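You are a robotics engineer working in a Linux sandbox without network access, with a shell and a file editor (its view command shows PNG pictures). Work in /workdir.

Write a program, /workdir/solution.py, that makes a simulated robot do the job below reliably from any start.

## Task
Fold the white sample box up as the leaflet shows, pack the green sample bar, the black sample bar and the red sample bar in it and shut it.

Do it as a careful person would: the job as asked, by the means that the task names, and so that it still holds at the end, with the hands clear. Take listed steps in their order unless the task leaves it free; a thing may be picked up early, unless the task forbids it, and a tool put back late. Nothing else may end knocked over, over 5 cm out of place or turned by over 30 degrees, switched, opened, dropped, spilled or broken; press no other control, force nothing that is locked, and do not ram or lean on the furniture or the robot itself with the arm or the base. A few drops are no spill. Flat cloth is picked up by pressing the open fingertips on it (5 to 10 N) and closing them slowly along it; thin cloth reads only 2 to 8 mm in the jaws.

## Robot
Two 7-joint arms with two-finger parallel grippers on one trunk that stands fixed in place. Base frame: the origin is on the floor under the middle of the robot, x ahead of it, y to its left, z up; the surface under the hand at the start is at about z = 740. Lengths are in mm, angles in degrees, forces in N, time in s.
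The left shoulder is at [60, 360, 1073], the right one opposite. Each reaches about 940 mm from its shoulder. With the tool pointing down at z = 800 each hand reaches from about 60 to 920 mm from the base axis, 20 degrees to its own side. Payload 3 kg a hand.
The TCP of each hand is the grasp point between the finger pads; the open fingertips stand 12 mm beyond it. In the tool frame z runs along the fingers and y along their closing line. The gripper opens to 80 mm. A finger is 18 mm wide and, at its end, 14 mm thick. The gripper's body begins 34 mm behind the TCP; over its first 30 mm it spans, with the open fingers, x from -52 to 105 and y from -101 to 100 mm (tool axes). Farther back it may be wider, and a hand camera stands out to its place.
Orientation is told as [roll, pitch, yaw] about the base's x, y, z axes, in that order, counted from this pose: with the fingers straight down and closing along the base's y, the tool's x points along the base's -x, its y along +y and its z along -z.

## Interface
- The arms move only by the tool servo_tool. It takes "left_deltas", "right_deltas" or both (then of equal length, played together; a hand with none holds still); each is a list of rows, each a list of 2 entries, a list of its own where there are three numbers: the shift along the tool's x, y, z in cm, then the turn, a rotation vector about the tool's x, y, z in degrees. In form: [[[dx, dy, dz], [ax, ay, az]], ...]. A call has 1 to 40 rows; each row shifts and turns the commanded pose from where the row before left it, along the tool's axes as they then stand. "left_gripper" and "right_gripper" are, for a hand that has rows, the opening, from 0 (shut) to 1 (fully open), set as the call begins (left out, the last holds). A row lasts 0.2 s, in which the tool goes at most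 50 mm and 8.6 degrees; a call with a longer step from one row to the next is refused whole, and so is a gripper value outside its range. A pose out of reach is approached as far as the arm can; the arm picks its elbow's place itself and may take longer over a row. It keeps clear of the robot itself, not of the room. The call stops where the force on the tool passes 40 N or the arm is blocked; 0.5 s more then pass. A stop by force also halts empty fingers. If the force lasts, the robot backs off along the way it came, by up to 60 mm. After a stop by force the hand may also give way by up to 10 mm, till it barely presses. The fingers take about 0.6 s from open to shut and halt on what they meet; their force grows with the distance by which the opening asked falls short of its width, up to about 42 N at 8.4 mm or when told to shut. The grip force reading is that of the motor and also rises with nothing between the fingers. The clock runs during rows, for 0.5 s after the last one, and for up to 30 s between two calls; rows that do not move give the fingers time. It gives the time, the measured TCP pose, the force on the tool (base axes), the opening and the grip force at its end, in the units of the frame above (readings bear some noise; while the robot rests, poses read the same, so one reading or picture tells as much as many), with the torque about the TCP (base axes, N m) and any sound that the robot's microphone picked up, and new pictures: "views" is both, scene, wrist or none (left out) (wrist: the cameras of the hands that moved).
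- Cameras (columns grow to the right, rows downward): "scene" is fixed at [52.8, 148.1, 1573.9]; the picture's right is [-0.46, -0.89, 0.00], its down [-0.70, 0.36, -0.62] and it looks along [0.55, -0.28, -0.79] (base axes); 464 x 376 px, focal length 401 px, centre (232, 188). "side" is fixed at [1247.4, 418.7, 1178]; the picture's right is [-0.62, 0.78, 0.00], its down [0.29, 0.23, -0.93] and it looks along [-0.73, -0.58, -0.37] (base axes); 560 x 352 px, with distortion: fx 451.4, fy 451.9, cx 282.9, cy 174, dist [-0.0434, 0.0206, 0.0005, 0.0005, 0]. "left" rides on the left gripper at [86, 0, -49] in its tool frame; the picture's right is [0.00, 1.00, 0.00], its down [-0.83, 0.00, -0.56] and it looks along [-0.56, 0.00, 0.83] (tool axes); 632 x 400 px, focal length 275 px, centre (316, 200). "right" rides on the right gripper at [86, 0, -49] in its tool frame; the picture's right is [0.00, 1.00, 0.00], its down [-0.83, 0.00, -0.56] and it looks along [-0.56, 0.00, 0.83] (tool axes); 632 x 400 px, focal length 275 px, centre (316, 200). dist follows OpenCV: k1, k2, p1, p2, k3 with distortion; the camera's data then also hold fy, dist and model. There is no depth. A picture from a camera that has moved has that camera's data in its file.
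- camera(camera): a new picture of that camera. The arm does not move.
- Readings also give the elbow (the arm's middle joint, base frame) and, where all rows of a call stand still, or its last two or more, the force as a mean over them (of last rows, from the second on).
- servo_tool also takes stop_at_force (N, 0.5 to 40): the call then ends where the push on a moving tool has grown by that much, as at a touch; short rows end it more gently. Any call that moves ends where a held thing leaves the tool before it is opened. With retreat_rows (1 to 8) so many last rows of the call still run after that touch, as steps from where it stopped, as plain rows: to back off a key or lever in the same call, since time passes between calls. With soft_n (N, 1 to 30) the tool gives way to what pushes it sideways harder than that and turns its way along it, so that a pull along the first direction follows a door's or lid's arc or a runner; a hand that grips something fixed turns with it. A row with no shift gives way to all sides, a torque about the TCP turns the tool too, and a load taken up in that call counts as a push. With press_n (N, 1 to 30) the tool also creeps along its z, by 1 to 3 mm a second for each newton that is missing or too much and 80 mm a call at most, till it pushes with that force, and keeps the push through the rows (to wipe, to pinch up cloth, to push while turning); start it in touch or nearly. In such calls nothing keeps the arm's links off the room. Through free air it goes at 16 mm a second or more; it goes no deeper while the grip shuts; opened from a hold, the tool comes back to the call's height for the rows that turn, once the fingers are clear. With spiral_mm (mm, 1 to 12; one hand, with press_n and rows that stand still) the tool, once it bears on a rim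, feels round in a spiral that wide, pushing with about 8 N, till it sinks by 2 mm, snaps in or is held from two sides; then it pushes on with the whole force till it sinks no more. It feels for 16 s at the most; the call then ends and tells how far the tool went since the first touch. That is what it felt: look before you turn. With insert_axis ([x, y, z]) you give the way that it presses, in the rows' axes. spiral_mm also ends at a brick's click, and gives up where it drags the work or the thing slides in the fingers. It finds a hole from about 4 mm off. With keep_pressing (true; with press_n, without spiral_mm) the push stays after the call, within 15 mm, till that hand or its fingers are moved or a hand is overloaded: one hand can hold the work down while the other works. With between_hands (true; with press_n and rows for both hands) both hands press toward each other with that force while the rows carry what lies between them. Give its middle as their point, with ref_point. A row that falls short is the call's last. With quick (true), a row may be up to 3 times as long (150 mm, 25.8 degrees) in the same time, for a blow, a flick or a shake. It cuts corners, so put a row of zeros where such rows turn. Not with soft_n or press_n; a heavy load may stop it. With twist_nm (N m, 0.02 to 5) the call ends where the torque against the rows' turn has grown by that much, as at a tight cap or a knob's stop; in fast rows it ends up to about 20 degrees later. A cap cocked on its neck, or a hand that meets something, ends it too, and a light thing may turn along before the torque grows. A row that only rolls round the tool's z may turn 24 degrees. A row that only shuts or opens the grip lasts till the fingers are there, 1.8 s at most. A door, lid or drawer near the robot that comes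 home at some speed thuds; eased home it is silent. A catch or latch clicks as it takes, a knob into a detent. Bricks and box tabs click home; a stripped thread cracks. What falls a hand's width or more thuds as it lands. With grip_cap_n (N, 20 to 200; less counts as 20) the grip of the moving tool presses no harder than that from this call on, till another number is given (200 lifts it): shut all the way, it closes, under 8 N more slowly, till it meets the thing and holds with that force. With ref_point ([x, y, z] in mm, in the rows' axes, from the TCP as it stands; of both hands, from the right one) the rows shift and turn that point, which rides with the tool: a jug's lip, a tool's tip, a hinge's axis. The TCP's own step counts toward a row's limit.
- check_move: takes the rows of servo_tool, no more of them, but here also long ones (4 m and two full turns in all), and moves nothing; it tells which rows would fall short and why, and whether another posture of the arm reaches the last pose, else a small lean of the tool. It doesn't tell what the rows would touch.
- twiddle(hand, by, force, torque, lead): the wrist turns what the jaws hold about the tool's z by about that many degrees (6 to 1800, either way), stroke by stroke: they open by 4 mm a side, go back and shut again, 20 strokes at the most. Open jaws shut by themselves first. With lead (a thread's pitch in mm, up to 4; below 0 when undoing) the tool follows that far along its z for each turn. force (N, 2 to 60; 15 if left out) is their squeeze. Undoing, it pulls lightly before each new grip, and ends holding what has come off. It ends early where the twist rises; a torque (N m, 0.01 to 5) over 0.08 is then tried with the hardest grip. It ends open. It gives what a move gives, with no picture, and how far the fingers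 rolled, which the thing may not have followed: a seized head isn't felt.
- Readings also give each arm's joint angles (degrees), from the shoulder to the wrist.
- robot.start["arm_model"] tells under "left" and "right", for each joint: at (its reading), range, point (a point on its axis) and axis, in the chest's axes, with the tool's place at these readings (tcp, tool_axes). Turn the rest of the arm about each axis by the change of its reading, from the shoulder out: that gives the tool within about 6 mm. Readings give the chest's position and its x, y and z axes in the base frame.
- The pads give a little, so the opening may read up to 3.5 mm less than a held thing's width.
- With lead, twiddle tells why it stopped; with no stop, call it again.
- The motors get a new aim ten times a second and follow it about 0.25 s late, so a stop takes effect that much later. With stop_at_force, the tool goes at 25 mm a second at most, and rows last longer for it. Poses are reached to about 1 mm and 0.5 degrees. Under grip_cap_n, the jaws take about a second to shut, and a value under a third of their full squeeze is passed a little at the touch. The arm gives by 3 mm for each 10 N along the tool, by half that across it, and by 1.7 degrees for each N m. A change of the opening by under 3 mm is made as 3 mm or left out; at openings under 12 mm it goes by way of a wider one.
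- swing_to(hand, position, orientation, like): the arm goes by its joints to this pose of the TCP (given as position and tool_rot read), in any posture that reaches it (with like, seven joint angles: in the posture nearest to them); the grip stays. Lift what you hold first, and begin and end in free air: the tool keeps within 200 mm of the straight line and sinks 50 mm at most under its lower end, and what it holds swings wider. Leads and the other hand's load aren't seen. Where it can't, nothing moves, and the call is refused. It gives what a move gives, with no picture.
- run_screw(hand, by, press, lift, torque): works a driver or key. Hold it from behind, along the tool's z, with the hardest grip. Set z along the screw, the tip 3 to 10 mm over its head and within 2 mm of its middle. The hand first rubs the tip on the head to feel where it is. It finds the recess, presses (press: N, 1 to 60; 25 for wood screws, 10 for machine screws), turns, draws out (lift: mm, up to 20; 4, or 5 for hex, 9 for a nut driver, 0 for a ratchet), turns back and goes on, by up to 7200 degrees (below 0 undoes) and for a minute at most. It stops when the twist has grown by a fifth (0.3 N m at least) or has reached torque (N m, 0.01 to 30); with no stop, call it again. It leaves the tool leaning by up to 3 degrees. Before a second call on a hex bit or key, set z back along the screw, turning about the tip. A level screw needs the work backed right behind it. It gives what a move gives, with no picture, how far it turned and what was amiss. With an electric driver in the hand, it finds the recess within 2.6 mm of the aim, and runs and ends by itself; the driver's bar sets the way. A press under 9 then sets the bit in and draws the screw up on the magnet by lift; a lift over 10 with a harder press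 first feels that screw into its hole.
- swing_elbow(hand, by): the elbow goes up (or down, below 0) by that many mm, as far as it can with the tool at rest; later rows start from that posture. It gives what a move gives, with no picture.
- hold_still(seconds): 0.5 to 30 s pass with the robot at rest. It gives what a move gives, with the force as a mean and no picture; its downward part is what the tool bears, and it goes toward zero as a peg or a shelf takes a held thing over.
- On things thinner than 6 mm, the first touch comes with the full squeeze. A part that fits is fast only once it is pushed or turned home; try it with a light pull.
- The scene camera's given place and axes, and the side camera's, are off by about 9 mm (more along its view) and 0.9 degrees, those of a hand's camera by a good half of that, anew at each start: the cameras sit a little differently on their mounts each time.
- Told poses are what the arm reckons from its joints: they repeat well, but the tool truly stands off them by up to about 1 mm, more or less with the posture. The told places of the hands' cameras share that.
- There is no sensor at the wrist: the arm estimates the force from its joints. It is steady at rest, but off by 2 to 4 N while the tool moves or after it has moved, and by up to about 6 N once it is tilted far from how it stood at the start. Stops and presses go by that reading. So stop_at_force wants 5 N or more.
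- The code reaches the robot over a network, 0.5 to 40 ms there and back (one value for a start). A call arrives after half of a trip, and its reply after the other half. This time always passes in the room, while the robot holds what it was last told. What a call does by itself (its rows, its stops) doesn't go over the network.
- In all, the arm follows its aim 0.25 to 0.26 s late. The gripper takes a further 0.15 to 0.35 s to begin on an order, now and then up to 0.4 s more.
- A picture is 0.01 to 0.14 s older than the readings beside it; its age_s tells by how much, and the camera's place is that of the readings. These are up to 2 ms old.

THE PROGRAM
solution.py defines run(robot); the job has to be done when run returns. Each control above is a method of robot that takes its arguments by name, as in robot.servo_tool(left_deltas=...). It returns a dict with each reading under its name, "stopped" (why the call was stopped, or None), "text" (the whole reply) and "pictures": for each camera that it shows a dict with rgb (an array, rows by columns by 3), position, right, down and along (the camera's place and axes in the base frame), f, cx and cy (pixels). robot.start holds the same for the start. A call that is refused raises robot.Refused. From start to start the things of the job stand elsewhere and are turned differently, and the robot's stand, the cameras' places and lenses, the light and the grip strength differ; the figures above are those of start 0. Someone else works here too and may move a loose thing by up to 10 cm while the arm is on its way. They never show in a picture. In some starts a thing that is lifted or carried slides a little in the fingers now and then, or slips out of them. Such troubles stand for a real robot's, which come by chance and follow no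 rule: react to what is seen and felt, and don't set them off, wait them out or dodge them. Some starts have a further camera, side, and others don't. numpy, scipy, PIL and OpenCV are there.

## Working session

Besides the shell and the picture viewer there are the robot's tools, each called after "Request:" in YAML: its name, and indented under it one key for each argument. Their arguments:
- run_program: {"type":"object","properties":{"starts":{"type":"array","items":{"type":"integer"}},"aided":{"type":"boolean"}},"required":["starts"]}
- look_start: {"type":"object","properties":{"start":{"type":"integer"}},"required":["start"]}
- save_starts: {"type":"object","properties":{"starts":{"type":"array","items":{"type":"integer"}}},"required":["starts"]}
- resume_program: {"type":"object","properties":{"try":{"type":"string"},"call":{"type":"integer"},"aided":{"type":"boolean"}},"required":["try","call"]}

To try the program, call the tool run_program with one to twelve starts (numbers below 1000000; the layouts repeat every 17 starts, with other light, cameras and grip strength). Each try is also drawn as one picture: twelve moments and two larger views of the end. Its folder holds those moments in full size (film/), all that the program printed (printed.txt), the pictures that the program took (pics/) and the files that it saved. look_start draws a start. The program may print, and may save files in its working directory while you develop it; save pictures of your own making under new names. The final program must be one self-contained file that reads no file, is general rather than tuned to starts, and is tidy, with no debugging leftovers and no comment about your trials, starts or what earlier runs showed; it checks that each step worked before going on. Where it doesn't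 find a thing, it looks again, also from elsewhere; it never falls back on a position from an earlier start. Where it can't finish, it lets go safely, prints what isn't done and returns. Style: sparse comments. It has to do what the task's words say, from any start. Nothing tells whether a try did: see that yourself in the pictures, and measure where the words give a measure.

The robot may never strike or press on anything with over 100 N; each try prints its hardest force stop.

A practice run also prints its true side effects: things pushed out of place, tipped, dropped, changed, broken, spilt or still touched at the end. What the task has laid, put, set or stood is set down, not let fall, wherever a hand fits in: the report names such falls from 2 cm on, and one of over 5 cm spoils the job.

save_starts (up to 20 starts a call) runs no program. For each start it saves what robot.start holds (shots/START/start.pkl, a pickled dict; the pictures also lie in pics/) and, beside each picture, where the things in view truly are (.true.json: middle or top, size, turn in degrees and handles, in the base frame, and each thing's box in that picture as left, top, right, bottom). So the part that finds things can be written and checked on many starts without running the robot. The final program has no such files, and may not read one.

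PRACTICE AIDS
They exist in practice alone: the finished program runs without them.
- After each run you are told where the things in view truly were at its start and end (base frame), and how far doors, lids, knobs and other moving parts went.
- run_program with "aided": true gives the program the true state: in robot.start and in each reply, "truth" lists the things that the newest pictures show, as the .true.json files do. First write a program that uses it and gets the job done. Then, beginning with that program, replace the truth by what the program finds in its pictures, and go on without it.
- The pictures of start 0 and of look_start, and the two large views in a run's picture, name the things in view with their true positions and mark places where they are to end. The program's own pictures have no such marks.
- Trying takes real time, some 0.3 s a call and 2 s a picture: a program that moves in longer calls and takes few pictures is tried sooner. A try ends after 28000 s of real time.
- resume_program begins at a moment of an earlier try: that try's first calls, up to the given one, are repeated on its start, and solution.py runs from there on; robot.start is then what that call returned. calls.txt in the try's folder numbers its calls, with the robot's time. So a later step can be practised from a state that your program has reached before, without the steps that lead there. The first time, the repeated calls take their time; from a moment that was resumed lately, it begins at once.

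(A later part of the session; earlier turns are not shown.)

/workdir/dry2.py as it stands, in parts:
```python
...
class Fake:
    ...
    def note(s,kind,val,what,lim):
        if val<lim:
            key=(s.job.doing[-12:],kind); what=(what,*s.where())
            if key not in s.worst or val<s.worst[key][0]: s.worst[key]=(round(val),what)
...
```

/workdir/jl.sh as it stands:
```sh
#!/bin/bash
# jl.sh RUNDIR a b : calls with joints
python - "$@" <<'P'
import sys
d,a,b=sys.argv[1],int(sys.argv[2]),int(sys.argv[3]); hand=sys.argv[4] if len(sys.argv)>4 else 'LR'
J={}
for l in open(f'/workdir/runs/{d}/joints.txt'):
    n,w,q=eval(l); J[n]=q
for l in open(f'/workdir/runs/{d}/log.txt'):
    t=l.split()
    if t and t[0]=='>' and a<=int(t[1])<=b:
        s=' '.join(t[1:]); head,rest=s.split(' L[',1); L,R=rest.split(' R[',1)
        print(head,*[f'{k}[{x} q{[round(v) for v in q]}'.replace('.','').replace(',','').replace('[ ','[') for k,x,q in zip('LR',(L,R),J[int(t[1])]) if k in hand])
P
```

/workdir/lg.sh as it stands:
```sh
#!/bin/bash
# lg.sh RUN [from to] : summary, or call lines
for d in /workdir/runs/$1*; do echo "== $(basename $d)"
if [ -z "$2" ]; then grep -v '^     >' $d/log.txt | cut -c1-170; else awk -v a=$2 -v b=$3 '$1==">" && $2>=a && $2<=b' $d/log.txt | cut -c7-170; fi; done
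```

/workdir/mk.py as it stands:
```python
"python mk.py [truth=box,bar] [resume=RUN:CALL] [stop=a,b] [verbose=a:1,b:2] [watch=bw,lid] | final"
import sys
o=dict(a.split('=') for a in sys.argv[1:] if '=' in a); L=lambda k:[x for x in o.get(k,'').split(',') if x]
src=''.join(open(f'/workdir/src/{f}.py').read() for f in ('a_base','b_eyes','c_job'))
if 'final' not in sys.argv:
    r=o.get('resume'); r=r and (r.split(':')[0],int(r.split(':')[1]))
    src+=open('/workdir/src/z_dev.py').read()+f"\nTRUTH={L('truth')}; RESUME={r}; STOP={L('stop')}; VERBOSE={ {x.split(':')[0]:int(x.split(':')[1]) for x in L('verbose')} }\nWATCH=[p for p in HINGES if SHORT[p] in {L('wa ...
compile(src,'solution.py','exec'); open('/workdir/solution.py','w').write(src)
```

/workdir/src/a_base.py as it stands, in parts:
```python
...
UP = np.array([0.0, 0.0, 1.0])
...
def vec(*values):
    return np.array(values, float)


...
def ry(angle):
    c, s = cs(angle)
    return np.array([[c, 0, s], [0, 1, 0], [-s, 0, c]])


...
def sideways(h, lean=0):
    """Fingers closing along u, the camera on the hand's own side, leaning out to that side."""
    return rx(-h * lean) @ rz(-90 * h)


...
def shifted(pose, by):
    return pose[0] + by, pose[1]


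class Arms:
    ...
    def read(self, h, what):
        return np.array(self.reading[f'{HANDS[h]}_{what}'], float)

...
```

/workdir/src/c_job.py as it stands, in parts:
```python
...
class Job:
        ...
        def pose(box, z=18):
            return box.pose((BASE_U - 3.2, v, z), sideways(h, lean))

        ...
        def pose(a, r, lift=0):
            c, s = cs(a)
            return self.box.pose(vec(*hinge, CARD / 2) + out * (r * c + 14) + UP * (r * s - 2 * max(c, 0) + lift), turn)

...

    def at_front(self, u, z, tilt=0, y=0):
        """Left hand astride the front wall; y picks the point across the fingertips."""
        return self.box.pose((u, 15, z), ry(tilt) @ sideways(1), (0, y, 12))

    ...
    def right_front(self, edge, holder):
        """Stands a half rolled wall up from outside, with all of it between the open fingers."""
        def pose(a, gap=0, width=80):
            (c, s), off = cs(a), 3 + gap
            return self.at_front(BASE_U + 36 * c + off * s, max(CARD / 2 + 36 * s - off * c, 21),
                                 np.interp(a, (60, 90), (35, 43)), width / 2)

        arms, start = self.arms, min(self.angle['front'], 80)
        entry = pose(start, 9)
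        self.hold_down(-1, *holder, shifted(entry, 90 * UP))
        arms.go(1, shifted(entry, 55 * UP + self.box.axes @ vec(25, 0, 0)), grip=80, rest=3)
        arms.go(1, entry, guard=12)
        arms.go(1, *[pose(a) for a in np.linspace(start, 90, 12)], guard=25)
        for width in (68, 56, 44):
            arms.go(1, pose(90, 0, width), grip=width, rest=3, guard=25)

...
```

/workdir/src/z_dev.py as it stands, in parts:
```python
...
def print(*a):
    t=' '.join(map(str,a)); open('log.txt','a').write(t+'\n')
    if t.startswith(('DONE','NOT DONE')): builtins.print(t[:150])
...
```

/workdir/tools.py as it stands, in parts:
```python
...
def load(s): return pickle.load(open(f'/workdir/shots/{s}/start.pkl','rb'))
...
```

```bash
cd /workdir && ./lg.sh 049; ./lg.sh 049 190 240
```

```text
== 049_start3
196 450s survey 0 (505,-96,-1) fw=52 wt=51 iw=60 lf=4 s+=82 fe+=83 be+=78 s-=82 fe-=82 be-=79 ERR wt+10 fe++19 fe-+6 cpu45
rolling over the front wall: out of reach
210 503s the front wall 1 (502,-97,-1) fw=46 ERR wt+34 iw-28 fe++20 fe-+7 cpu8
rolling over the front wall: out of reach
223 533s the front wall 2 (499,-99,-1)  ERR wt+32 iw-22 fe++20 fe-+16 cpu8
rolling over the front wall: out of reach
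237 564s the front wall 3 (495,-100,-1) fw=51 ERR fw-6 wt+34 iw-27 fe++19 fe-+14 cpu9
rolling over the front wall: out of reach
252 597s the front wall 4 (492,-102,-1) fw=45 ERR wt+35 iw-28 fe++19 fe-+14 
rolling over the front wall: out of reach
266 628s the front wall 5 (489,-103,-1) fw=51 ERR fw-6 wt+36 iw-30 fe++19 fe-+13 cpu9
rolling over the front wall: out of reach
280 663s the front wall 6 (486,-105,-1) fw=44 ERR wt+35 iw-27 fe++19 fe-+9 cpu9
NOT DONE rolling over the front wall it did not work after several tries
== 049_start3
 191 view L[-51. 134. 280.] F[ 1. 1. -0.] g0 R[ -49. -135. 280.] F[-3. -0. -0.] g0
 194 view L[ 49. 135. 380.] F[ 1. 1. -0.] g0 R[ 51. -136. 380.] F[-1. 2. -1.] g0
 197 hold_down L[ 76. 15. 134.] F[-1. -0. 2.] g0 R[-40. -37. 105.] F[-2. -0. 1.] g0
 198 hold_down L[ 76. 14. 134.] F[-0. -0. 2.] g0 R[-40. -11. 13.] F[-1. -1. 0.] g0
 199 hold_down L[ 76. 14. 134.] F[-1. 0. 1.] g0 R[-40. -11. 6.] F[-1. -1. 10.] g0
 200 hold_down L[ 76. 14. 135.] F[-1. 0. 1.] g0 R[-40. -11. 6.] F[-1. -2. 19.] g0
 201 hold_down L[ 76. 14. 135.] F[-1. 0. 1.] g0 R[-40. -11. 6.] F[-1. -3. 22.] g0
 202 right_front L[ 92. 15. 111.] F[-0. -0. 1.] g80 R[-40. -11. 6.] F[-2. -3. 22.] g0
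 203 let_go L[ 92. 15. 111.] F[-0. -0. 1.] g80 R[-40. -11. 6.] F[-1. -3. 22.] g0
 204 let_go L[ 92. 16. 112.] F[ 0. -1. 1.] g80 R[-40. -11. 6.] F[-1. -3. 21.] g0
 205 let_go L[ 93. 15. 112.] F[0. 0. 1.] g80 R[-57. -15. 44.] F[-0. -1. -0.] g0
 206 let_go L[ 93. 16. 112.] F[-0. 0. 1.] g80 R[-58. -15. 191.] F[-2. 1. -0.] g0
 207 view L[-52. 134. 280.] F[ 1. -0. -1.] g80 R[ -48. -136. 272.] F[-1. 0. -0.] g0
 208 straighten L[-52. 134. 280.] F[ 1. -0. 0.] g80 R[ -48. -135. 272.] F[-0. -0. 0.] g0
 211 hold_down L[ 78. 16. 134.] F[-1. -0. 0.] g0 R[-42. -38. 104.] F[-1. 1. 1.] g0
 212 hold_down L[ 78. 16. 134.] F[-2. -0. 1.] g0 R[-42. -13. 13.] F[1. 1. 2.] g0
 213 hold_down L[ 78. 16. 134.] F[-2. -0. 1.] g0 R[-42. -13. 6.] F[ 1. -0. 13.] g0
 214 hold_down L[ 78. 16. 134.] F[-2. -0. 1.] g0 R[-42. -13. 6.] F[-0. -1. 24.] g0
 215 right_front L[ 94. 17. 111.] F[-1. -0. 0.] g80 R[-42. -13. 6.] F[ 0. -1. 23.] g0
 216 let_go L[ 94. 17. 111.] F[-1. 0. 0.] g80 R[-42. -13. 6.] F[-0. -1. 23.] g0
 217 let_go L[ 94. 17. 112.] F[-0. -0. 0.] g80 R[-42. -13. 6.] F[ 0. -1. 23.] g0
 218 let_go L[ 95. 17. 111.] F[-1. 0. 0.] g80 R[-59. -18. 45.] F[-0. 2. 0.] g0
 219 let_go L[ 94. 17. 112.] F[-1. 1. -0.] g80 R[-59. -18. 192.] F[-2. -1. -0.] g0
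 220 view L[-52. 135. 280.] F[ 1. -0. -1.] g80 R[ -49. -135. 273.] F[-2. 1. -0.] g0
 221 straighten L[-52. 135. 280.] F[ 1. -1. 0.] g80 R[ -49. -135. 273.] F[-2. 1. -1.] g0
 224 hold_down L[ 79. 15. 134.] F[-1. -0. -0.] g0 R[-43. -38. 105.] F[-2. 1. 0.] g0
 225 hold_down L[ 79. 15. 134.] F[-1. -0. 1.] g0 R[-42. -13. 13.] F[-1. -1. 0.] g0
 226 hold_down L[ 78. 15. 134.] F[-1. -0. 1.] g0 R[-42. -13. 6.] F[-2. -3. 9.] g0
 227 hold_down L[ 78. 15. 134.] F[-1. -0. 1.] g0 R[-42. -13. 6.] F[-3. -4. 18.] g0
 228 hold_down L[ 78. 15. 134.] F[-1. -0. 1.] g0 R[-42. -12. 6.] F[-4. -4. 24.] g0
 229 right_front L[ 94. 15. 110.] F[-1. 0. -0.] g80 R[-42. -12. 6.] F[-4. -5. 24.] g0
 230 let_go L[ 94. 15. 111.] F[-1. 0. 1.] g80 R[-42. -12. 6.] F[-4. -4. 24.] g0
 231 let_go L[ 94. 16. 113.] F[-1. -0. 0.] g80 R[-42. -12. 6.] F[-4. -4. 24.] g0
 232 let_go L[ 95. 16. 113.] F[-1. -1. -0.] g80 R[-60. -17. 42.] F[-1. 0. -1.] g0
 233 let_go L[ 95. 16. 113.] F[ 0. -0. -1.] g80 R[-60. -16. 191.] F[-1. -1. 0.] g0
 234 view L[-52. 134. 280.] F[ 1. -0. 0.] g80 R[ -49. -135. 271.] F[-1. -0. 1.] g0
 235 straighten L[-52. 134. 280.] F[ 0. -0. -1.] g80 R[ -49. -135. 272.] F[-1. -0. -0.] g0
 238 hold_down L[ 77. 15. 134.] F[-1. -1. -0.] g0 R[-42. -38. 105.] F[0. 0. 2.] g0
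 239 hold_down L[ 77. 15. 134.] F[-1. -1. 1.] g0 R[-42. -13. 13.] F[-1. -0. 1.] g0
 240 hold_down L[ 77. 15. 134.] F[-1. -1. 1.] g0 R[-42. -13. 6.] F[-2. 0. 12.] g0
```

View /workdir/runs/049_start3/film.png

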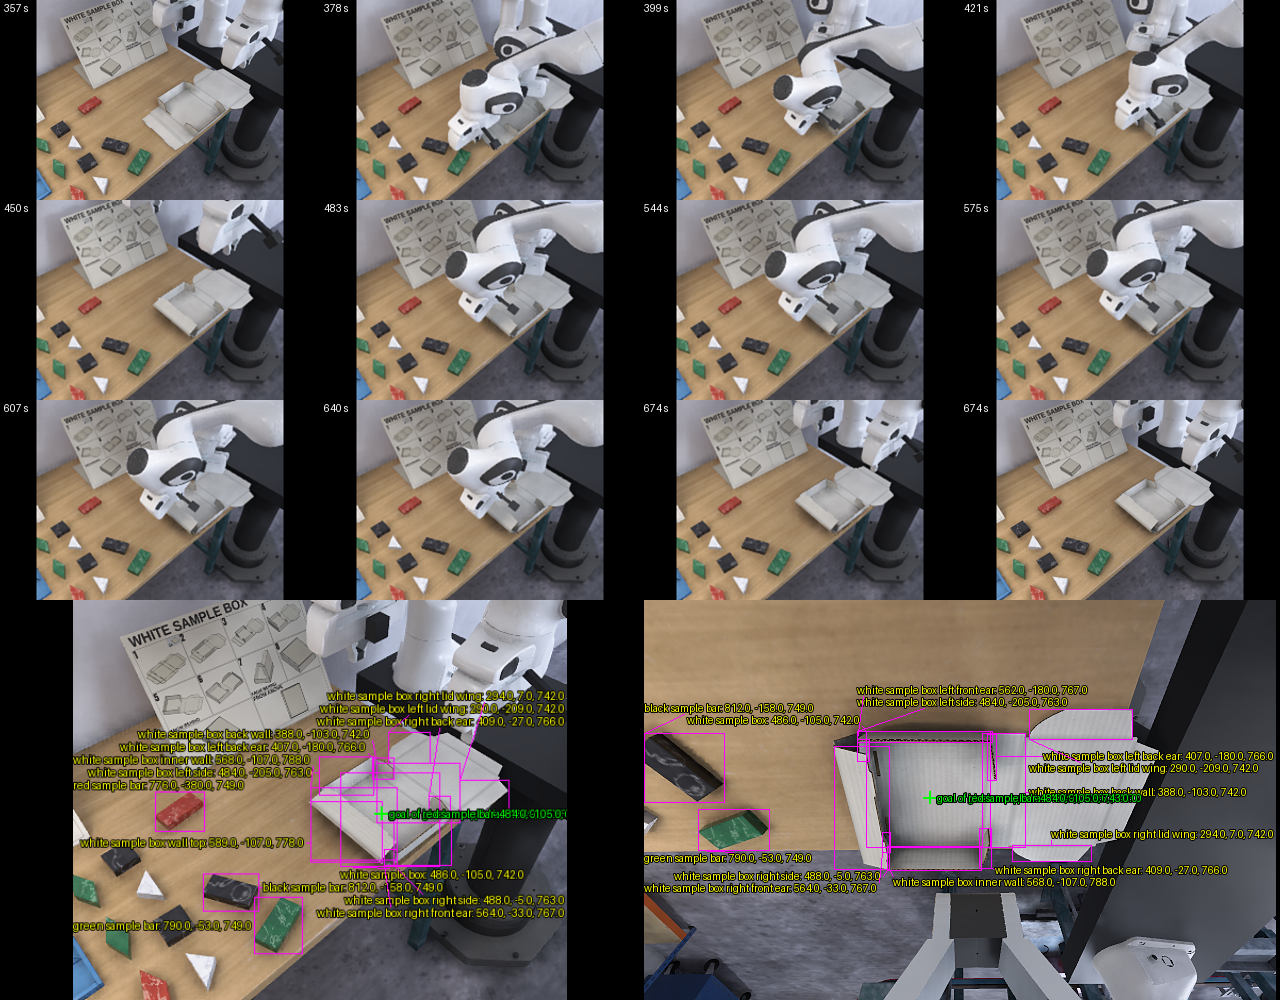

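```bash
cd /workdir && ls runs/049_start3; grep -n "^20[0-3]" runs/049_start3/calls.txt | cut -c1-700; ./jl.sh 049_start3 197 203; cat dry2.py | head -120
```

```text
calls.txt
film
film.png
joints.txt
log.txt
looks.pkl
pics
printed.txt
shots.pkl
solution.py
200:200 490.8 s servo_tool
201:201 491.9 s servo_tool
202:202 493.3 s servo_tool
203:203 494.8 s servo_tool
197 hold_down L[76 15 134] F[-1 -0 2] g0 q[30 62 9 49 12 99 -56] R[-40 -37 105] F[-2 -0 1] g0 q[25 10 -5 149 -71 2 42]
198 hold_down L[76 14 134] F[-0 -0 2] g0 q[30 62 9 48 12 99 -56] R[-40 -11 13] F[-1 -1 0] g0 q[29 29 -5 132 -114 2 90]
199 hold_down L[76 14 134] F[-1 0 1] g0 q[30 62 9 48 12 99 -56] R[-40 -11 6] F[-1 -1 10] g0 q[28 30 -3 131 -117 3 93]
200 hold_down L[76 14 135] F[-1 0 1] g0 q[30 62 9 48 12 99 -56] R[-40 -11 6] F[-1 -2 19] g0 q[27 30 -3 131 -117 3 93]
201 hold_down L[76 14 135] F[-1 0 1] g0 q[30 62 9 48 12 99 -56] R[-40 -11 6] F[-1 -3 22] g0 q[27 30 -3 131 -117 3 93]
202 right_front L[92 15 111] F[-0 -0 1] g80 q[30 75 11 29 9 106 -55] R[-40 -11 6] F[-2 -3 22] g0 q[27 30 -3 131 -117 3 93]
203 let_go L[92 15 111] F[-0 -0 1] g80 q[30 75 11 29 9 106 -55] R[-40 -11 6] F[-1 -3 22] g0 q[27 30 -3 131 -117 3 93]
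"kinematic dry run of src: python dry2.py starts margin"
import sys,json,numpy as np,geo,arm,traceback
from tools import load,truth
from scipy.spatial.transform import Rotation as Rot
G={}; exec(''.join(open(f'src/{f}.py').read() for f in ('a_base','b_eyes','c_job')),G); globals().update({k:v for k,v in G.items() if k[0]!='_'})
MARGIN=int(sys.argv[2]) if len(sys.argv)>2 else 8
geo.pts.__defaults__=(14,)
KEY={'front':'fw','top':'wt','inner':'iw','back':'bw','lid':'lid','flap':'lf'}
for s_,n in ((1,'r'),(-1,'l')): KEY.update({('side',s_):n+'s',('wing',s_):n+'lw',('ear',s_,1):n+'fe',('ear',s_,-1):n+'be'})
class Fake:
    class Refused(Exception): pass
    def __init__(s,n):
        s.start=load(n); s.r=dict(s.start); s.T=truth(n); s.t=0; s.calls=0; s.g={1:80,-1:80}; s.worst={}
        s.p={h:(np.array(s.r[HANDS[h]+'_position']),Rot.from_euler('xyz',s.r[HANDS[h]+'_tool_rot'],degrees=True).as_matrix()@DOWN) for h in HANDS}
        l=s.T['sample box leaflet']; s.leaf=Frame(*l['centre'][:2],l['yaw']+180)
    def reply(s):
        s.calls+=1
        for h,(p,R) in s.p.items():
            s.r[HANDS[h]+'_position']=p; s.r[HANDS[h]+'_tool_rot']=Rot.from_matrix(R@DOWN).as_euler('xyz',degrees=True)
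            f=s.where()[0]
            s.r[HANDS[h]+'_grip_width']=s.g[h] or (40 if f=='carry_bar' else 9 if f in('pinch_front','seat_tabs') else 0)
        s.r['text']=''; return dict(s.r)
    def where(s):
        st=[f for f in traceback.extract_stack() if f.filename=='<string>' and f.name not in('go','move','servo','grip','step','work','<lambda>','run','lean')]
        return (st[-1].name,st[-1].lineno-NB) if st else ('',0)
    def hold_still(s,seconds): s.t+=seconds; return s.reply()
    def servo_tool(s,**k):
        hs=[h for h in HANDS if HANDS[h]+'_deltas' in k]; n=len(k[HANDS[hs[0]]+'_deltas']); assert 1<=n<=40; s.t+=.5
        for h in hs:
            if HANDS[h]+'_gripper' in k: s.g[h]=80*k[HANDS[h]+'_gripper']; assert 0<=s.g[h]<=80
        for i in range(n):
            d=0
            for h in hs:
                a,b=map(np.array,k[HANDS[h]+'_deltas'][i]); p,R=s.p[h]; assert np.linalg.norm(a)<=5 and np.linalg.norm(b)<=8.6,(a,b,s.where())
                s.p[h]=p+R@a*10,R@about(b); d=max(d,np.linalg.norm(a)*10)
            s.t+=max(.2,d/25 if 'stop_at_force' in k else 0)
            if i%3==1 or i==n-1: s.check(hs,i%6==1 or i==n-1)
        return s.reply()
    def note(s,kind,val,what,lim):
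        if val<lim:
            key=(s.job.doing[-12:],kind); what=(what,*s.where())
            if key not in s.worst or val<s.worst[key][0]: s.worst[key]=(round(val),what)
    def check(s,hs,full):
        d=geo.handhand(s.p[1],s.g[1],s.p[-1],s.g[-1]); s.note('hh',*d,MARGIN)
        for h in hs:
            p,R=s.p[h]
            for k,P in geo.cloud(s.g[h]).items():
                Q=s.leaf.local(P@R.T+p); a=np.array([0,-169,265.])/314; w=Q-[0,96,0]; t=np.clip(w@a,0,314)
                d=np.linalg.norm(w-t[:,None]*a-np.c_[np.clip(w[:,0],-210,210),0*t,0*t],axis=1).min(); s.note('leaf',d,k,25)
            b=s.job.box
            if b is not None and p[2]<1000:
                c,e=geo.handcard(b.local(p),b.axes.T@R,s.g[h],{KEY[k]:v for k,v in s.job.angle.items()},-2000); s.note('card',*c,min(MARGIN,4)); s.job.doing.startswith('raising') or s.note('table',*e,MARGIN)
        if full:
            Q={}
            for h in HANDS:
                if h in hs or h not in s.Q: s.Q[h]=arm.nominal(HANDS[h],*s.p[h])
                Q[h],e=s.Q[h]; s.note('reach',-e,(h,Q[h].round().tolist()),-.5); s.note('j6',Q[h][5],h,-12)
            for a in arm.armarm(Q[1],Q[-1]): 'flap' in s.job.doing or s.note('arm',a[0],a[1:],185 if 'fore' in a else 135)
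    Q={}
NB=len((open('src/a_base.py').read()+open('src/b_eyes.py').read()).splitlines())
def lean(s,dirs,force,first,limit,enough=None):
    if enough: s.clicks=2
    s.move({h:[shifted(s.aim[h],d*(5 if d[2] else min(first,5)))] for h,d in dirs.items()},rest=8); return first+7 if first>2 else 4
Arms.lean=lean; Arms.straighten=lambda s,h:None
mv=Arms.move
def move(s,*a,**k): mv(s,*a,**k); return bool(k.get('feel'))
Arms.move=move
for n in map(int,sys.argv[1].split(',')):
    r=Fake(n); job=r.job=Job(r); T=r.T; b=T['white sample box']; box0=Frame(*b['centre'][:2],b['yaw']-90)
    bars={k:Bar(*T[k+' sample bar']['centre'][:2],T[k+' sample bar']['yaw']+90) for k in SLOTS}
    class Pic:
        wood=np.ones((4,4)); cover=lambda s,x:np.zeros((4,4),bool); project=lambda s,p:p[:,:2]; pick=lambda s,i,p:np.zeros(len(p))
    E=job.eyes; E.picture=lambda *a:Pic(); E.find_box=lambda *a:box0; E.calibrate=lambda *a:box0; E.table_edges=lambda p:map(int,json.load(open('edges.json'))[str(n)])
    E.read_box=lambda p,box,angle,*a:(box,dict(angle[0])); E.find_bar=lambda p,name,*a:bars[name]
    E.find_leaflets=lambda p:[Frame(*r.leaf.world((0,96.5,0))[:2],r.leaf.yaw)]
    def wrap_(name,after):
        f=getattr(job,name)
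        def g(*a): out=f(*a); after(out,*a); return out
        setattr(job,name,g)
    at=lambda v:Bar(*job.box.world((-3,v,0))[:2],0,3)
    wrap_('carry_bar',lambda o,h,k:bars.update({k:at(SLOTS[k])})); wrap_('spread',lambda o,*a:bars.update(green=at(60),black=at(-60)))
    wrap_('free_spot',lambda o,k,bar,p:(bars.update({k:Bar(*o,bar.yaw)}),print('  slide',k,bar.xy.round(),o.round())))
    if len(sys.argv)>3: ff=job.fold_front; job.fold_front=lambda:(job.angle.update(zip(('front','top','inner'),map(int,sys.argv[3].split(',')))),ff())
    job.doing='survey'; job.work()
    print('start',n,'time',round(r.t),'calls',r.calls)
    for k,v in r.worst.items():
        if k[1] in ('leaf','reach','arm','hh') or 'front' in k[0]: print('  ',k,v)
```

```bash
cd /workdir && python - <<'P'
p='src/c_job.py'; s=open(p).read()
s=s.replace('''    def at_front(self, u, z, tilt=0, y=0):
        """Left hand astride the front wall; y picks the point across the fingertips."""
        return self.box.pose((u, 15, z), ry(tilt) @ sideways(1), (0, y, 12))''','''    def at_front(self, u, z, tilt=0, y=0, lean=0):
        """Left hand astride the front wall; y picks the point across the fingertips."""
        return self.box.pose((u, 15, z), ry(tilt) @ sideways(1, lean), (0, y, 12))''')
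s=s.replace("np.interp(a, (60, 90), (35, 43)), width / 2)","np.interp(a, (60, 90), (35, 43)), width / 2, 13)")
s=s.replace("shifted(entry, 55 * UP + self.box.axes @ vec(25, 0, 0))","shifted(entry, 55 * UP + self.box.axes @ vec(15, 0, 0))")
open(p,'w').write(s)
p='dry2.py'; s=open(p).read()
s=s.replace("s.note('j6',Q[h][5],h,-12)","s.note('j6',Q[h][5],h,-12); s.note('j4',Q[h][3],h,50)")
s=s.replace("('leaf','reach','arm','hh')","('leaf','reach','arm','hh','j4')")
open(p,'w').write(s)
P
cat edges.json; python - <<'P'
import sys; sys.path.insert(0,'/workdir')
from tools import load
print([j['range'] for j in load(0)['arm_model']['left']['joints']] if 'joints' in load(0)['arm_model']['left'] else load(0)['arm_model']['left'])
P
python dry2.py 3 8 50,51,60; python dry2.py 3 8
```

```text
{"0": [104.0, 228.0], "1": [44.0, 204.0], "2": [36.0, 216.0], "3": [12.0, 240.0], "4": [24.0, 288.0], "5": [100.0, 232.0], "6": [148.0, 272.0], "7": [140.0, 272.0], "8": [144.0, 240.0], "9": [104.0, 240.0], "10": [128.0, 212.0], "11": [140.0, 288.0], "12": [40.0, 208.0], "13": [160.0, 264.0], "14": [44.0, 212.0], "15": [100.0, 252.0], "16": [156.0, 260.0]}{'at': [16.95, 9.96, 3.12, 108.1, -0.6, 61.96, 20.43], 'range': [[-164.0, 164.0], [-99.0, 99.0], [-164.0, 164.0], [6.0, 174.0], [-164.0, 164.0], [-33.0, 179.0], [-209.0, 119.0]], 'point': [[60.0, 360.0, 0.0], [60.0, 360.0, 0.0], [112.3, 344.1, 311.2], [188.6, 316.1, 297.0], [543.1, 185.8, 189.2], [543.1, 185.8, 189.2], [625.6, 155.3, 82.2]], 'axis': [[0.0, 0.0, -1.0], [0.2915, 0.9566, 0.0], [-0.1655, 0.0504, -0.9849], [0.3424, 0.9395, -0.0094], [-0.8277, 0.3064, 0.4702], [0.347, 0.9379, -0.0002], [0.0002, 0.0002, 1.0]], 'slides': [False, False, False, False, False, False, False], 'tcp': [625.6, 155.2, -17.8], 'tool_axes': [[-1.0, -0.0021, 0.0002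], [-0.0021, 1.0, -0.0002], [-0.0002, -0.0002, -1.0]]}
  slide green [790. -53.] [760. -63.]
start 3 time 637 calls 251
   ('ng up a side', 'arm') (168, (('l7', 'fore'), 'slide_box', 189))
   ('ng up a side', 'hh') (7, ('l7-body', 'fold_over', 281))
   ('e front wall', 'j6') (-18, (-1, 'fold_front', 376))
   ('e front wall', 'card') (-1, ('body-iw', 'fold_front', 379))
   ('ng up a wing', 'arm') (184, (('l7', 'fore'), 'fold_over', 281))
  slide green [790. -53.] [760. -63.]
start 3 time 644 calls 253
   ('ng up a side', 'arm') (168, (('l7', 'fore'), 'slide_box', 189))
   ('ng up a side', 'hh') (7, ('l7-body', 'fold_over', 281))
   ('e front wall', 'j6') (-18, (-1, 'fold_front', 376))
   ('ng up a wing', 'arm') (184, (('l7', 'fore'), 'fold_over', 281))
```

```bash
cd /workdir && python - <<'P'
import pickle,glob
for d in sorted(glob.glob('runs/04[123]_*')+glob.glob('runs/039_*')):
    try: L=pickle.load(open(d+'/looks.pkl','rb'))
    except Exception as e: continue
    s=L[0]['state']; print(d,s['left_edge'],s['near_edge'])
P
python mk.py resume=043_start3:190 stop=creasing
```

```text
runs/039_start1 50 244
runs/039_start7 148 294
runs/041_start12 50 246
runs/041_start13 148 296
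runs/041_start3 -2 246
runs/041_start9 100 246
runs/042_start12 50 246
runs/042_start15 98 244
runs/042_start16 148 244
runs/042_start3 0 246
runs/043_start12 50 246
runs/043_start15 98 244
runs/043_start16 148 244
runs/043_start3 0 244
```

Request:
resume_program:
  try: "043_start3"
  call: 190
  aided: true

```text
start 3: the program ran to its end; ended at 577 s after 56 calls; force stops 2, the hardest at 51 N; side effects: none; picture: runs/050_start3/film.png
truly, at the start (base frame, mm): white sample box middle [585.0, -228.0, 741.0], turned 55.0 degrees; green sample bar middle [790.0, -53.0, 749.0], turned -70.0 degrees; white sample box inside top [583.0, -227.0, 743.0], turned 55.0 degrees; black sample bar middle [812.0, -158.0, 749.0], turned 30.0 degrees; red sample bar middle [776.0, -380.0, 749.0], turned 96.0 degrees; sample box leaflet middle [499.0, -542.0, 873.0], turned 178.0 degrees; white sample box left side middle [517.0, -325.0, 741.0], turned to 0.0 degrees (shut 90.0, open 0.0); white sample box left front ear middle [599.0, -382.0, 741.0], turned to -0.0 degrees (shut 90.0, open 0.0); white sample box left back ear middle [437.0, -269.0, 741.0], turned to 0.0 degrees (shut 90.0, open 0.0); white sample box left lid wing middle [364.0, -206.0, 741.0], turned to 0.0 degrees (shut 90.0, open 0.0); white sample box right lid wing middle [487.0, -28.0, 741.0], turned to 0.0 degrees (shut 90.0, open 0.0); white sample box front wall middle [665.0, -284.0, 741.0], turned to -0.0 degrees (shut 90.0, open 0.0); white sample box back wall middle [504.0, -172.0, 741.0], turned to -0.0 degrees (shut 90.0, open 0.0); white sample box wall top middle [686.0, -299.0, 741.0], turned to -0.0 degrees (shut 90.0, open 0.0); white sample box inner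 wall middle [706.0, -312.0, 741.0], turned to 0.0 degrees (shut 90.0, open 0.0); white sample box right back ear middle [572.0, -76.0, 741.0], turned to 0.0 degrees (shut 90.0, open 0.0)
truly, at the end (base frame, mm): white sample box middle [452.0, -102.0, 742.0], turned 92.0 degrees; green sample bar middle [790.0, -53.0, 749.0], turned -70.0 degrees; white sample box inside top [450.0, -102.0, 743.0], turned 92.0 degrees; black sample bar middle [812.0, -158.0, 749.0], turned 30.0 degrees; red sample bar middle [776.0, -380.0, 749.0], turned 96.0 degrees; white sample box inner wall middle [535.0, -99.0, 790.0], turned to 62.8 degrees (shut 90.0, open 0.0); white sample box left back ear middle [376.0, -181.0, 767.0], turned to 79.3 degrees (shut 90.0, open 0.0); white sample box right front ear middle [527.0, -25.0, 768.0], turned to 81.6 degrees (shut 90.0, open 0.0); white sample box wall top middle [555.0, -99.0, 779.0], turned to 44.5 degrees (shut 90.0, open 0.0); white sample box left side middle [455.0, -202.0, 763.0], turned to 79.0 degrees (shut 90.0, open 0.0); white sample box right side middle [449.0, -1.0, 763.0], turned to 77.7 degrees (shut 90.0, open 0.0); white sample box front wall middle [542.0, -99.0, 758.0], turned to 51.6 degrees (shut 90.0, open 0.0); white sample box right back ear middle [371.0, -27.0, 767.0], turned to 77.9 degrees (shut 90.0, open 0.0); white sample box left front ear middle [532.0, -174.0, 768.0], turned to 80.1 degrees (shut 90.0, open 0.0); white sample box left lid wing middle [261.0, -216.0, 742.0], turned to 0.1 degrees (shut 90.0, open 0.0); white sample box back wall middle [354.0, -105.0, 741.0], turned to -0.0 degrees (shut 90.0, open 0.0)
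truly, parts that move: white sample box left side turns from 90 (shut) to 0 (open) degrees: 0 at the start, 0 to 82 on the way, 79 at the end; white sample box left front ear turns from 90 (shut) to 0 (open) degrees: -0 at the start, -0 to 102.2 on the way, 80.1 at the end; white sample box left back ear turns from 90 (shut) to 0 (open) degrees: 0 at the start, 0 to 79.3 on the way, 79.3 at the end; white sample box left lid wing turns from 90 (shut) to 0 (open) degrees: 0 at the start, 0 to 0.1 on the way, 0.1 at the end; white sample box right lid wing turns from 90 (shut) to 0 (open) degrees: 0 at the start, 0 to 0.1 on the way, 0.1 at the end; white sample box front wall turns from 90 (shut) to 0 (open) degrees: -0 at the start, -0 to 88.4 on the way, 51.6 at the end; white sample box back wall turns from 90 (shut) to 0 (open) degrees: -0 at the start, -2 to -0 on the way, -0 at the end; white sample box wall top turns from 90 (shut) to 0 (open) degrees: -0 at the start, -0 to 51.1 on the way, 44.5 at the end
NOT DONE rolling over the front wall out of reach
```

```bash
cd /workdir && ./lg.sh 050; ./jl.sh 050_start3 197 250
```

```text
== 050_start3
196 450s survey 0 (505,-96,-1) fw=52 wt=51 iw=60 lf=4 s+=82 fe+=83 be+=78 s-=82 fe-=82 be-=79 ERR wt+32 iw-32 fe++19 cpu45
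   ! 213 stopped in row 2 (left hand): the force on the tool passed its limit a
      left [572. -84. 806.] [ 41.  44.  -1.  93.   5.  46. -54.] [0. 0. 3.] [ 2.  0. -2.]
      right [ 400. -215.  861.] [  26.    1.  -17.  157. -104.   -2.   64.] [-1. -0.  1.] [ 0. -2. -0.]
rolling over the front wall: stopped in row 2 (left hand): the force on the tool passed its limit at 51 N (the readings are from after the stop); the commanded pose is no
222 524s the front wall 1 (479,-98,0) wt=45 s+=78 s-=79 ERR wt+33 iw-26 fe++20 cpu9
   ! 239 stopped in row 1 (left hand): the force on the tool passed its limit a
      left [546. -83. 805.] [ 49.  42.  -8.  97.  13.  46. -57.] [ 2. -0.  1.] [0. 1. 1.]
      right [ 376. -220.  862.] [   4.   -2.    5.  160. -109.   -2.   68.] [-1. -1. -1.] [ 1. -3. -1.]
rolling over the front wall: stopped in row 1 (left hand): the force on the tool passed its limit at 49 N (the readings are from after the stop); the commanded pose is no
NOT DONE rolling over the front wall out of reach
197 hold_down L[76 15 135] F[0 0 1] g0 q[25 52 10 68 21 84 -60] R[-41 -37 105] F[-1 -0 1] g0 q[25 10 -4 149 -72 2 43]
198 hold_down L[75 15 134] F[-0 -0 2] g0 q[26 52 10 68 21 84 -60] R[-41 -11 13] F[-1 -1 0] g0 q[29 29 -4 132 -115 2 91]
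199 hold_down L[75 15 134] F[-0 -0 2] g0 q[26 52 10 68 21 84 -60] R[-41 -11 6] F[-1 -1 10] g0 q[27 30 -3 131 -117 3 93]
200 hold_down L[75 15 135] F[-0 -0 2] g0 q[26 52 10 68 21 84 -60] R[-41 -11 6] F[0 -0 18] g0 q[27 30 -2 131 -118 3 93]
201 hold_down L[75 15 135] F[-0 -0 2] g0 q[26 52 10 68 21 84 -60] R[-41 -11 6] F[-2 -3 24] g0 q[27 30 -2 131 -118 3 93]
202 right_front L[91 14 99] F[1 -0 1] g80 q[26 59 10 61 20 84 -61] R[-41 -11 6] F[-2 -3 24] g0 q[27 30 -2 131 -118 3 93]
203 right_front L[76 15 45] F[1 -1 2] g80 q[26 61 10 65 20 78 -63] R[-41 -11 6] F[-2 -3 24] g0 q[27 30 -2 131 -118 3 93]
204 right_front L[51 15 66] F[2 -0 0] g80 q[24 61 12 64 23 86 -61] R[-41 -11 6] F[-2 -2 24] g0 q[27 30 -2 131 -118 3 93]
205 right_front L[55 14 62] F[2 0 1] g68 q[24 62 12 63 22 86 -61] R[-41 -11 6] F[-2 -2 24] g0 q[27 30 -2 131 -118 3 93]
206 right_front L[59 15 58] F[2 -0 2] g57 q[24 64 12 60 22 87 -60] R[-41 -11 6] F[-2 -2 24] g0 q[27 30 -2 131 -118 3 93]
207 right_front L[64 15 53] F[2 -0 2] g45 q[24 65 12 58 22 88 -60] R[-41 -11 6] F[-2 -2 24] g0 q[27 30 -2 131 -118 3 93]
208 fold_front L[62 14 48] F[3 1 0] g45 q[31 65 7 55 12 89 -58] R[-41 -11 6] F[-2 -2 24] g0 q[27 30 -2 131 -118 3 93]
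209 fold_front L[62 15 48] F[1 0 -0] g44 q[31 65 8 56 12 89 -58] R[-99 -119 110] F[-1 -0 -1] g0 q[26 1 -17 157 -104 -2 64]
210 fold_front L[60 14 48] F[-0 -1 5] g40 q[34 56 4 72 12 73 -59] R[-99 -119 110] F[-1 -0 0] g0 q[26 1 -17 157 -104 -2 64]
211 fold_front L[62 14 50] F[-3 3 21] g37 q[37 49 2 83 10 60 -58] R[-99 -119 110] F[-1 -0 0] g0 q[26 1 -17 157 -104 -2 64]
212 fold_front L[64 13 52] F[-6 7 34] g34 q[41 45 -1 92 6 48 -55] R[-99 -119 110] F[-1 -0 0] g0 q[26 1 -17 157 -104 -2 64]
213 fold_front L[66 12 54] F[-0 0 3] g44 q[41 44 -1 93 5 46 -54] R[-99 -119 110] F[-1 -0 1] g0 q[26 1 -17 157 -104 -2 64]
214 let_go L[66 12 54] F[1 1 1] g54 q[41 44 -1 93 5 46 -54] R[-99 -119 109] F[-1 -0 0] g0 q[26 1 -17 157 -104 -2 64]
215 let_go L[70 14 102] F[0 -1 0] g54 q[41 39 -1 94 4 50 -54] R[-99 -119 109] F[-1 -0 0] g0 q[26 1 -17 157 -104 -2 64]
216 let_go L[69 14 199] F[-1 -1 -1] g54 q[40 31 0 92 4 60 -53] R[-99 -119 109] F[-2 -0 0] g0 q[26 1 -17 157 -104 -2 64]
217 let_go L[69 14 198] F[0 0 -0] g54 q[40 31 0 92 4 60 -53] R[-116 -123 156] F[1 0 0] g0 q[33 -17 -22 172 -59 6 19]
218 let_go L[69 14 198] F[-0 -0 0] g54 q[40 31 0 92 4 60 -53] R[-117 -124 199] F[1 1 -0] g0 q[40 -30 -27 173 -47 19 8]
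219 view L[-52 136 277] F[0 0 -0] g54 q[40 -4 -1 130 0 54 -51] R[-49 -135 280] F[-2 -0 -1] g0 q[66 -28 -45 145 -24 58 -53]
220 straighten L[-52 136 277] F[-0 0 1] g54 q[40 -4 -1 130 0 54 -51] R[-49 -135 280] F[-1 -0 1] g0 q[18 -20 0 146 -1 54 -71]
223 hold_down L[77 16 134] F[-0 0 1] g0 q[31 47 2 77 29 81 -63] R[-44 -37 105] F[-1 1 1] g0 q[9 8 12 152 -79 3 48]
224 hold_down L[77 16 134] F[-0 -0 0] g0 q[32 46 2 77 29 80 -63] R[-44 -12 13] F[-1 0 1] g0 q[12 27 13 138 -116 10 86]
225 hold_down L[77 16 134] F[-0 -0 1] g0 q[32 46 2 77 29 80 -63] R[-43 -12 6] F[-1 -1 11] g0 q[11 28 14 137 -117 10 88]
226 hold_down L[77 16 134] F[-0 -0 1] g0 q[32 46 2 77 29 80 -63] R[-43 -12 6] F[-0 -0 20] g0 q[11 28 14 137 -118 10 88]
227 hold_down L[76 16 134] F[-0 -0 0] g0 q[32 46 2 77 29 80 -63] R[-43 -12 6] F[-0 -1 25] g0 q[11 28 14 137 -118 10 88]
228 right_front L[92 16 99] F[-0 -1 1] g80 q[31 52 2 72 28 80 -64] R[-43 -12 6] F[-1 -1 26] g0 q[11 28 14 137 -118 10 88]
229 right_front L[77 15 44] F[-0 -1 0] g80 q[31 56 3 75 28 74 -66] R[-44 -12 6] F[-1 -1 26] g0 q[11 28 14 137 -118 10 88]
230 right_front L[52 16 65] F[4 0 -1] g80 q[30 55 3 75 32 82 -64] R[-44 -12 6] F[-1 -1 26] g0 q[11 28 14 137 -118 10 88]
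231 right_front L[56 15 61] F[3 -0 2] g68 q[30 56 3 73 31 82 -64] R[-44 -12 6] F[-1 -1 25] g0 q[11 28 14 137 -118 10 88]
232 right_front L[60 16 57] F[3 -2 1] g57 q[30 57 3 71 31 83 -64] R[-44 -12 6] F[-1 -1 26] g0 q[11 28 14 137 -118 10 88]
233 right_front L[64 16 53] F[1 0 -0] g44 q[30 58 3 70 31 84 -64] R[-44 -12 6] F[-1 -1 26] g0 q[11 28 14 137 -118 10 88]
234 fold_front L[62 16 48] F[3 0 0] g44 q[37 59 -1 67 21 84 -61] R[-44 -12 6] F[-1 -1 26] g0 q[11 28 14 137 -118 10 88]
235 fold_front L[61 15 48] F[0 -1 1] g44 q[37 59 -1 66 21 85 -61] R[-101 -120 110] F[-1 -0 -1] g0 q[4 -2 5 160 -110 -2 69]
236 fold_front L[62 15 47] F[0 1 7] g40 q[40 51 -2 79 18 70 -61] R[-101 -119 111] F[-1 -0 -1] g0 q[4 -2 5 160 -110 -2 68]
237 fold_front L[63 15 50] F[-3 5 23] g37 q[44 46 -4 89 16 58 -60] R[-101 -119 111] F[-0 -0 -1] g0 q[4 -2 5 160 -110 -2 68]
238 fold_front L[64 15 52] F[-5 8 35] g35 q[49 42 -8 97 14 46 -57] R[-101 -120 111] F[-1 -0 -0] g0 q[4 -2 5 160 -110 -2 68]
239 fold_front L[65 14 53] F[2 -0 1] g31 q[49 42 -8 97 13 46 -57] R[-101 -120 111] F[-1 -1 -1] g0 q[4 -2 5 160 -109 -2 68]
240 let_go L[65 14 52] F[-1 0 1] g42 q[49 42 -8 97 14 46 -57] R[-101 -120 111] F[-1 -1 -1] g0 q[4 -2 5 160 -110 -2 68]
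241 let_go L[70 15 101] F[0 -1 -0] g42 q[49 38 -9 97 12 51 -56] R[-101 -120 111] F[-1 -1 -1] g0 q[4 -2 5 160 -110 -2 68]
242 let_go L[69 16 198] F[-1 -0 -1] g42 q[49 29 -9 96 9 60 -54] R[-101 -120 111] F[-0 -1 -1] g0 q[4 -2 5 160 -110 -2 68]
243 let_go L[69 15 198] F[1 0 1] g42 q[49 29 -9 96 9 60 -54] R[-118 -124 157] F[0 -0 -0] g0 q[-43 -18 55 157 -129 -19 96]
244 let_go L[69 15 198] F[1 -1 -0] g42 q[49 29 -9 96 9 60 -54] R[-119 -124 200] F[-1 -1 0] g0 q[-43 -27 53 155 -130 -30 99]
245 view L[25 61 227] F[1 -0 0] g42 q[50 15 -10 112 6 55 -52] R[-101 -127 219] F[-1 2 1] g0 q[-37 -16 52 143 -157 -33 118]
246 let_go L[25 61 228] F[1 -1 0] g52 q[50 15 -10 112 6 55 -53] R[-101 -127 219] F[-1 2 1] g0 q[-37 -16 52 143 -157 -33 118]
```

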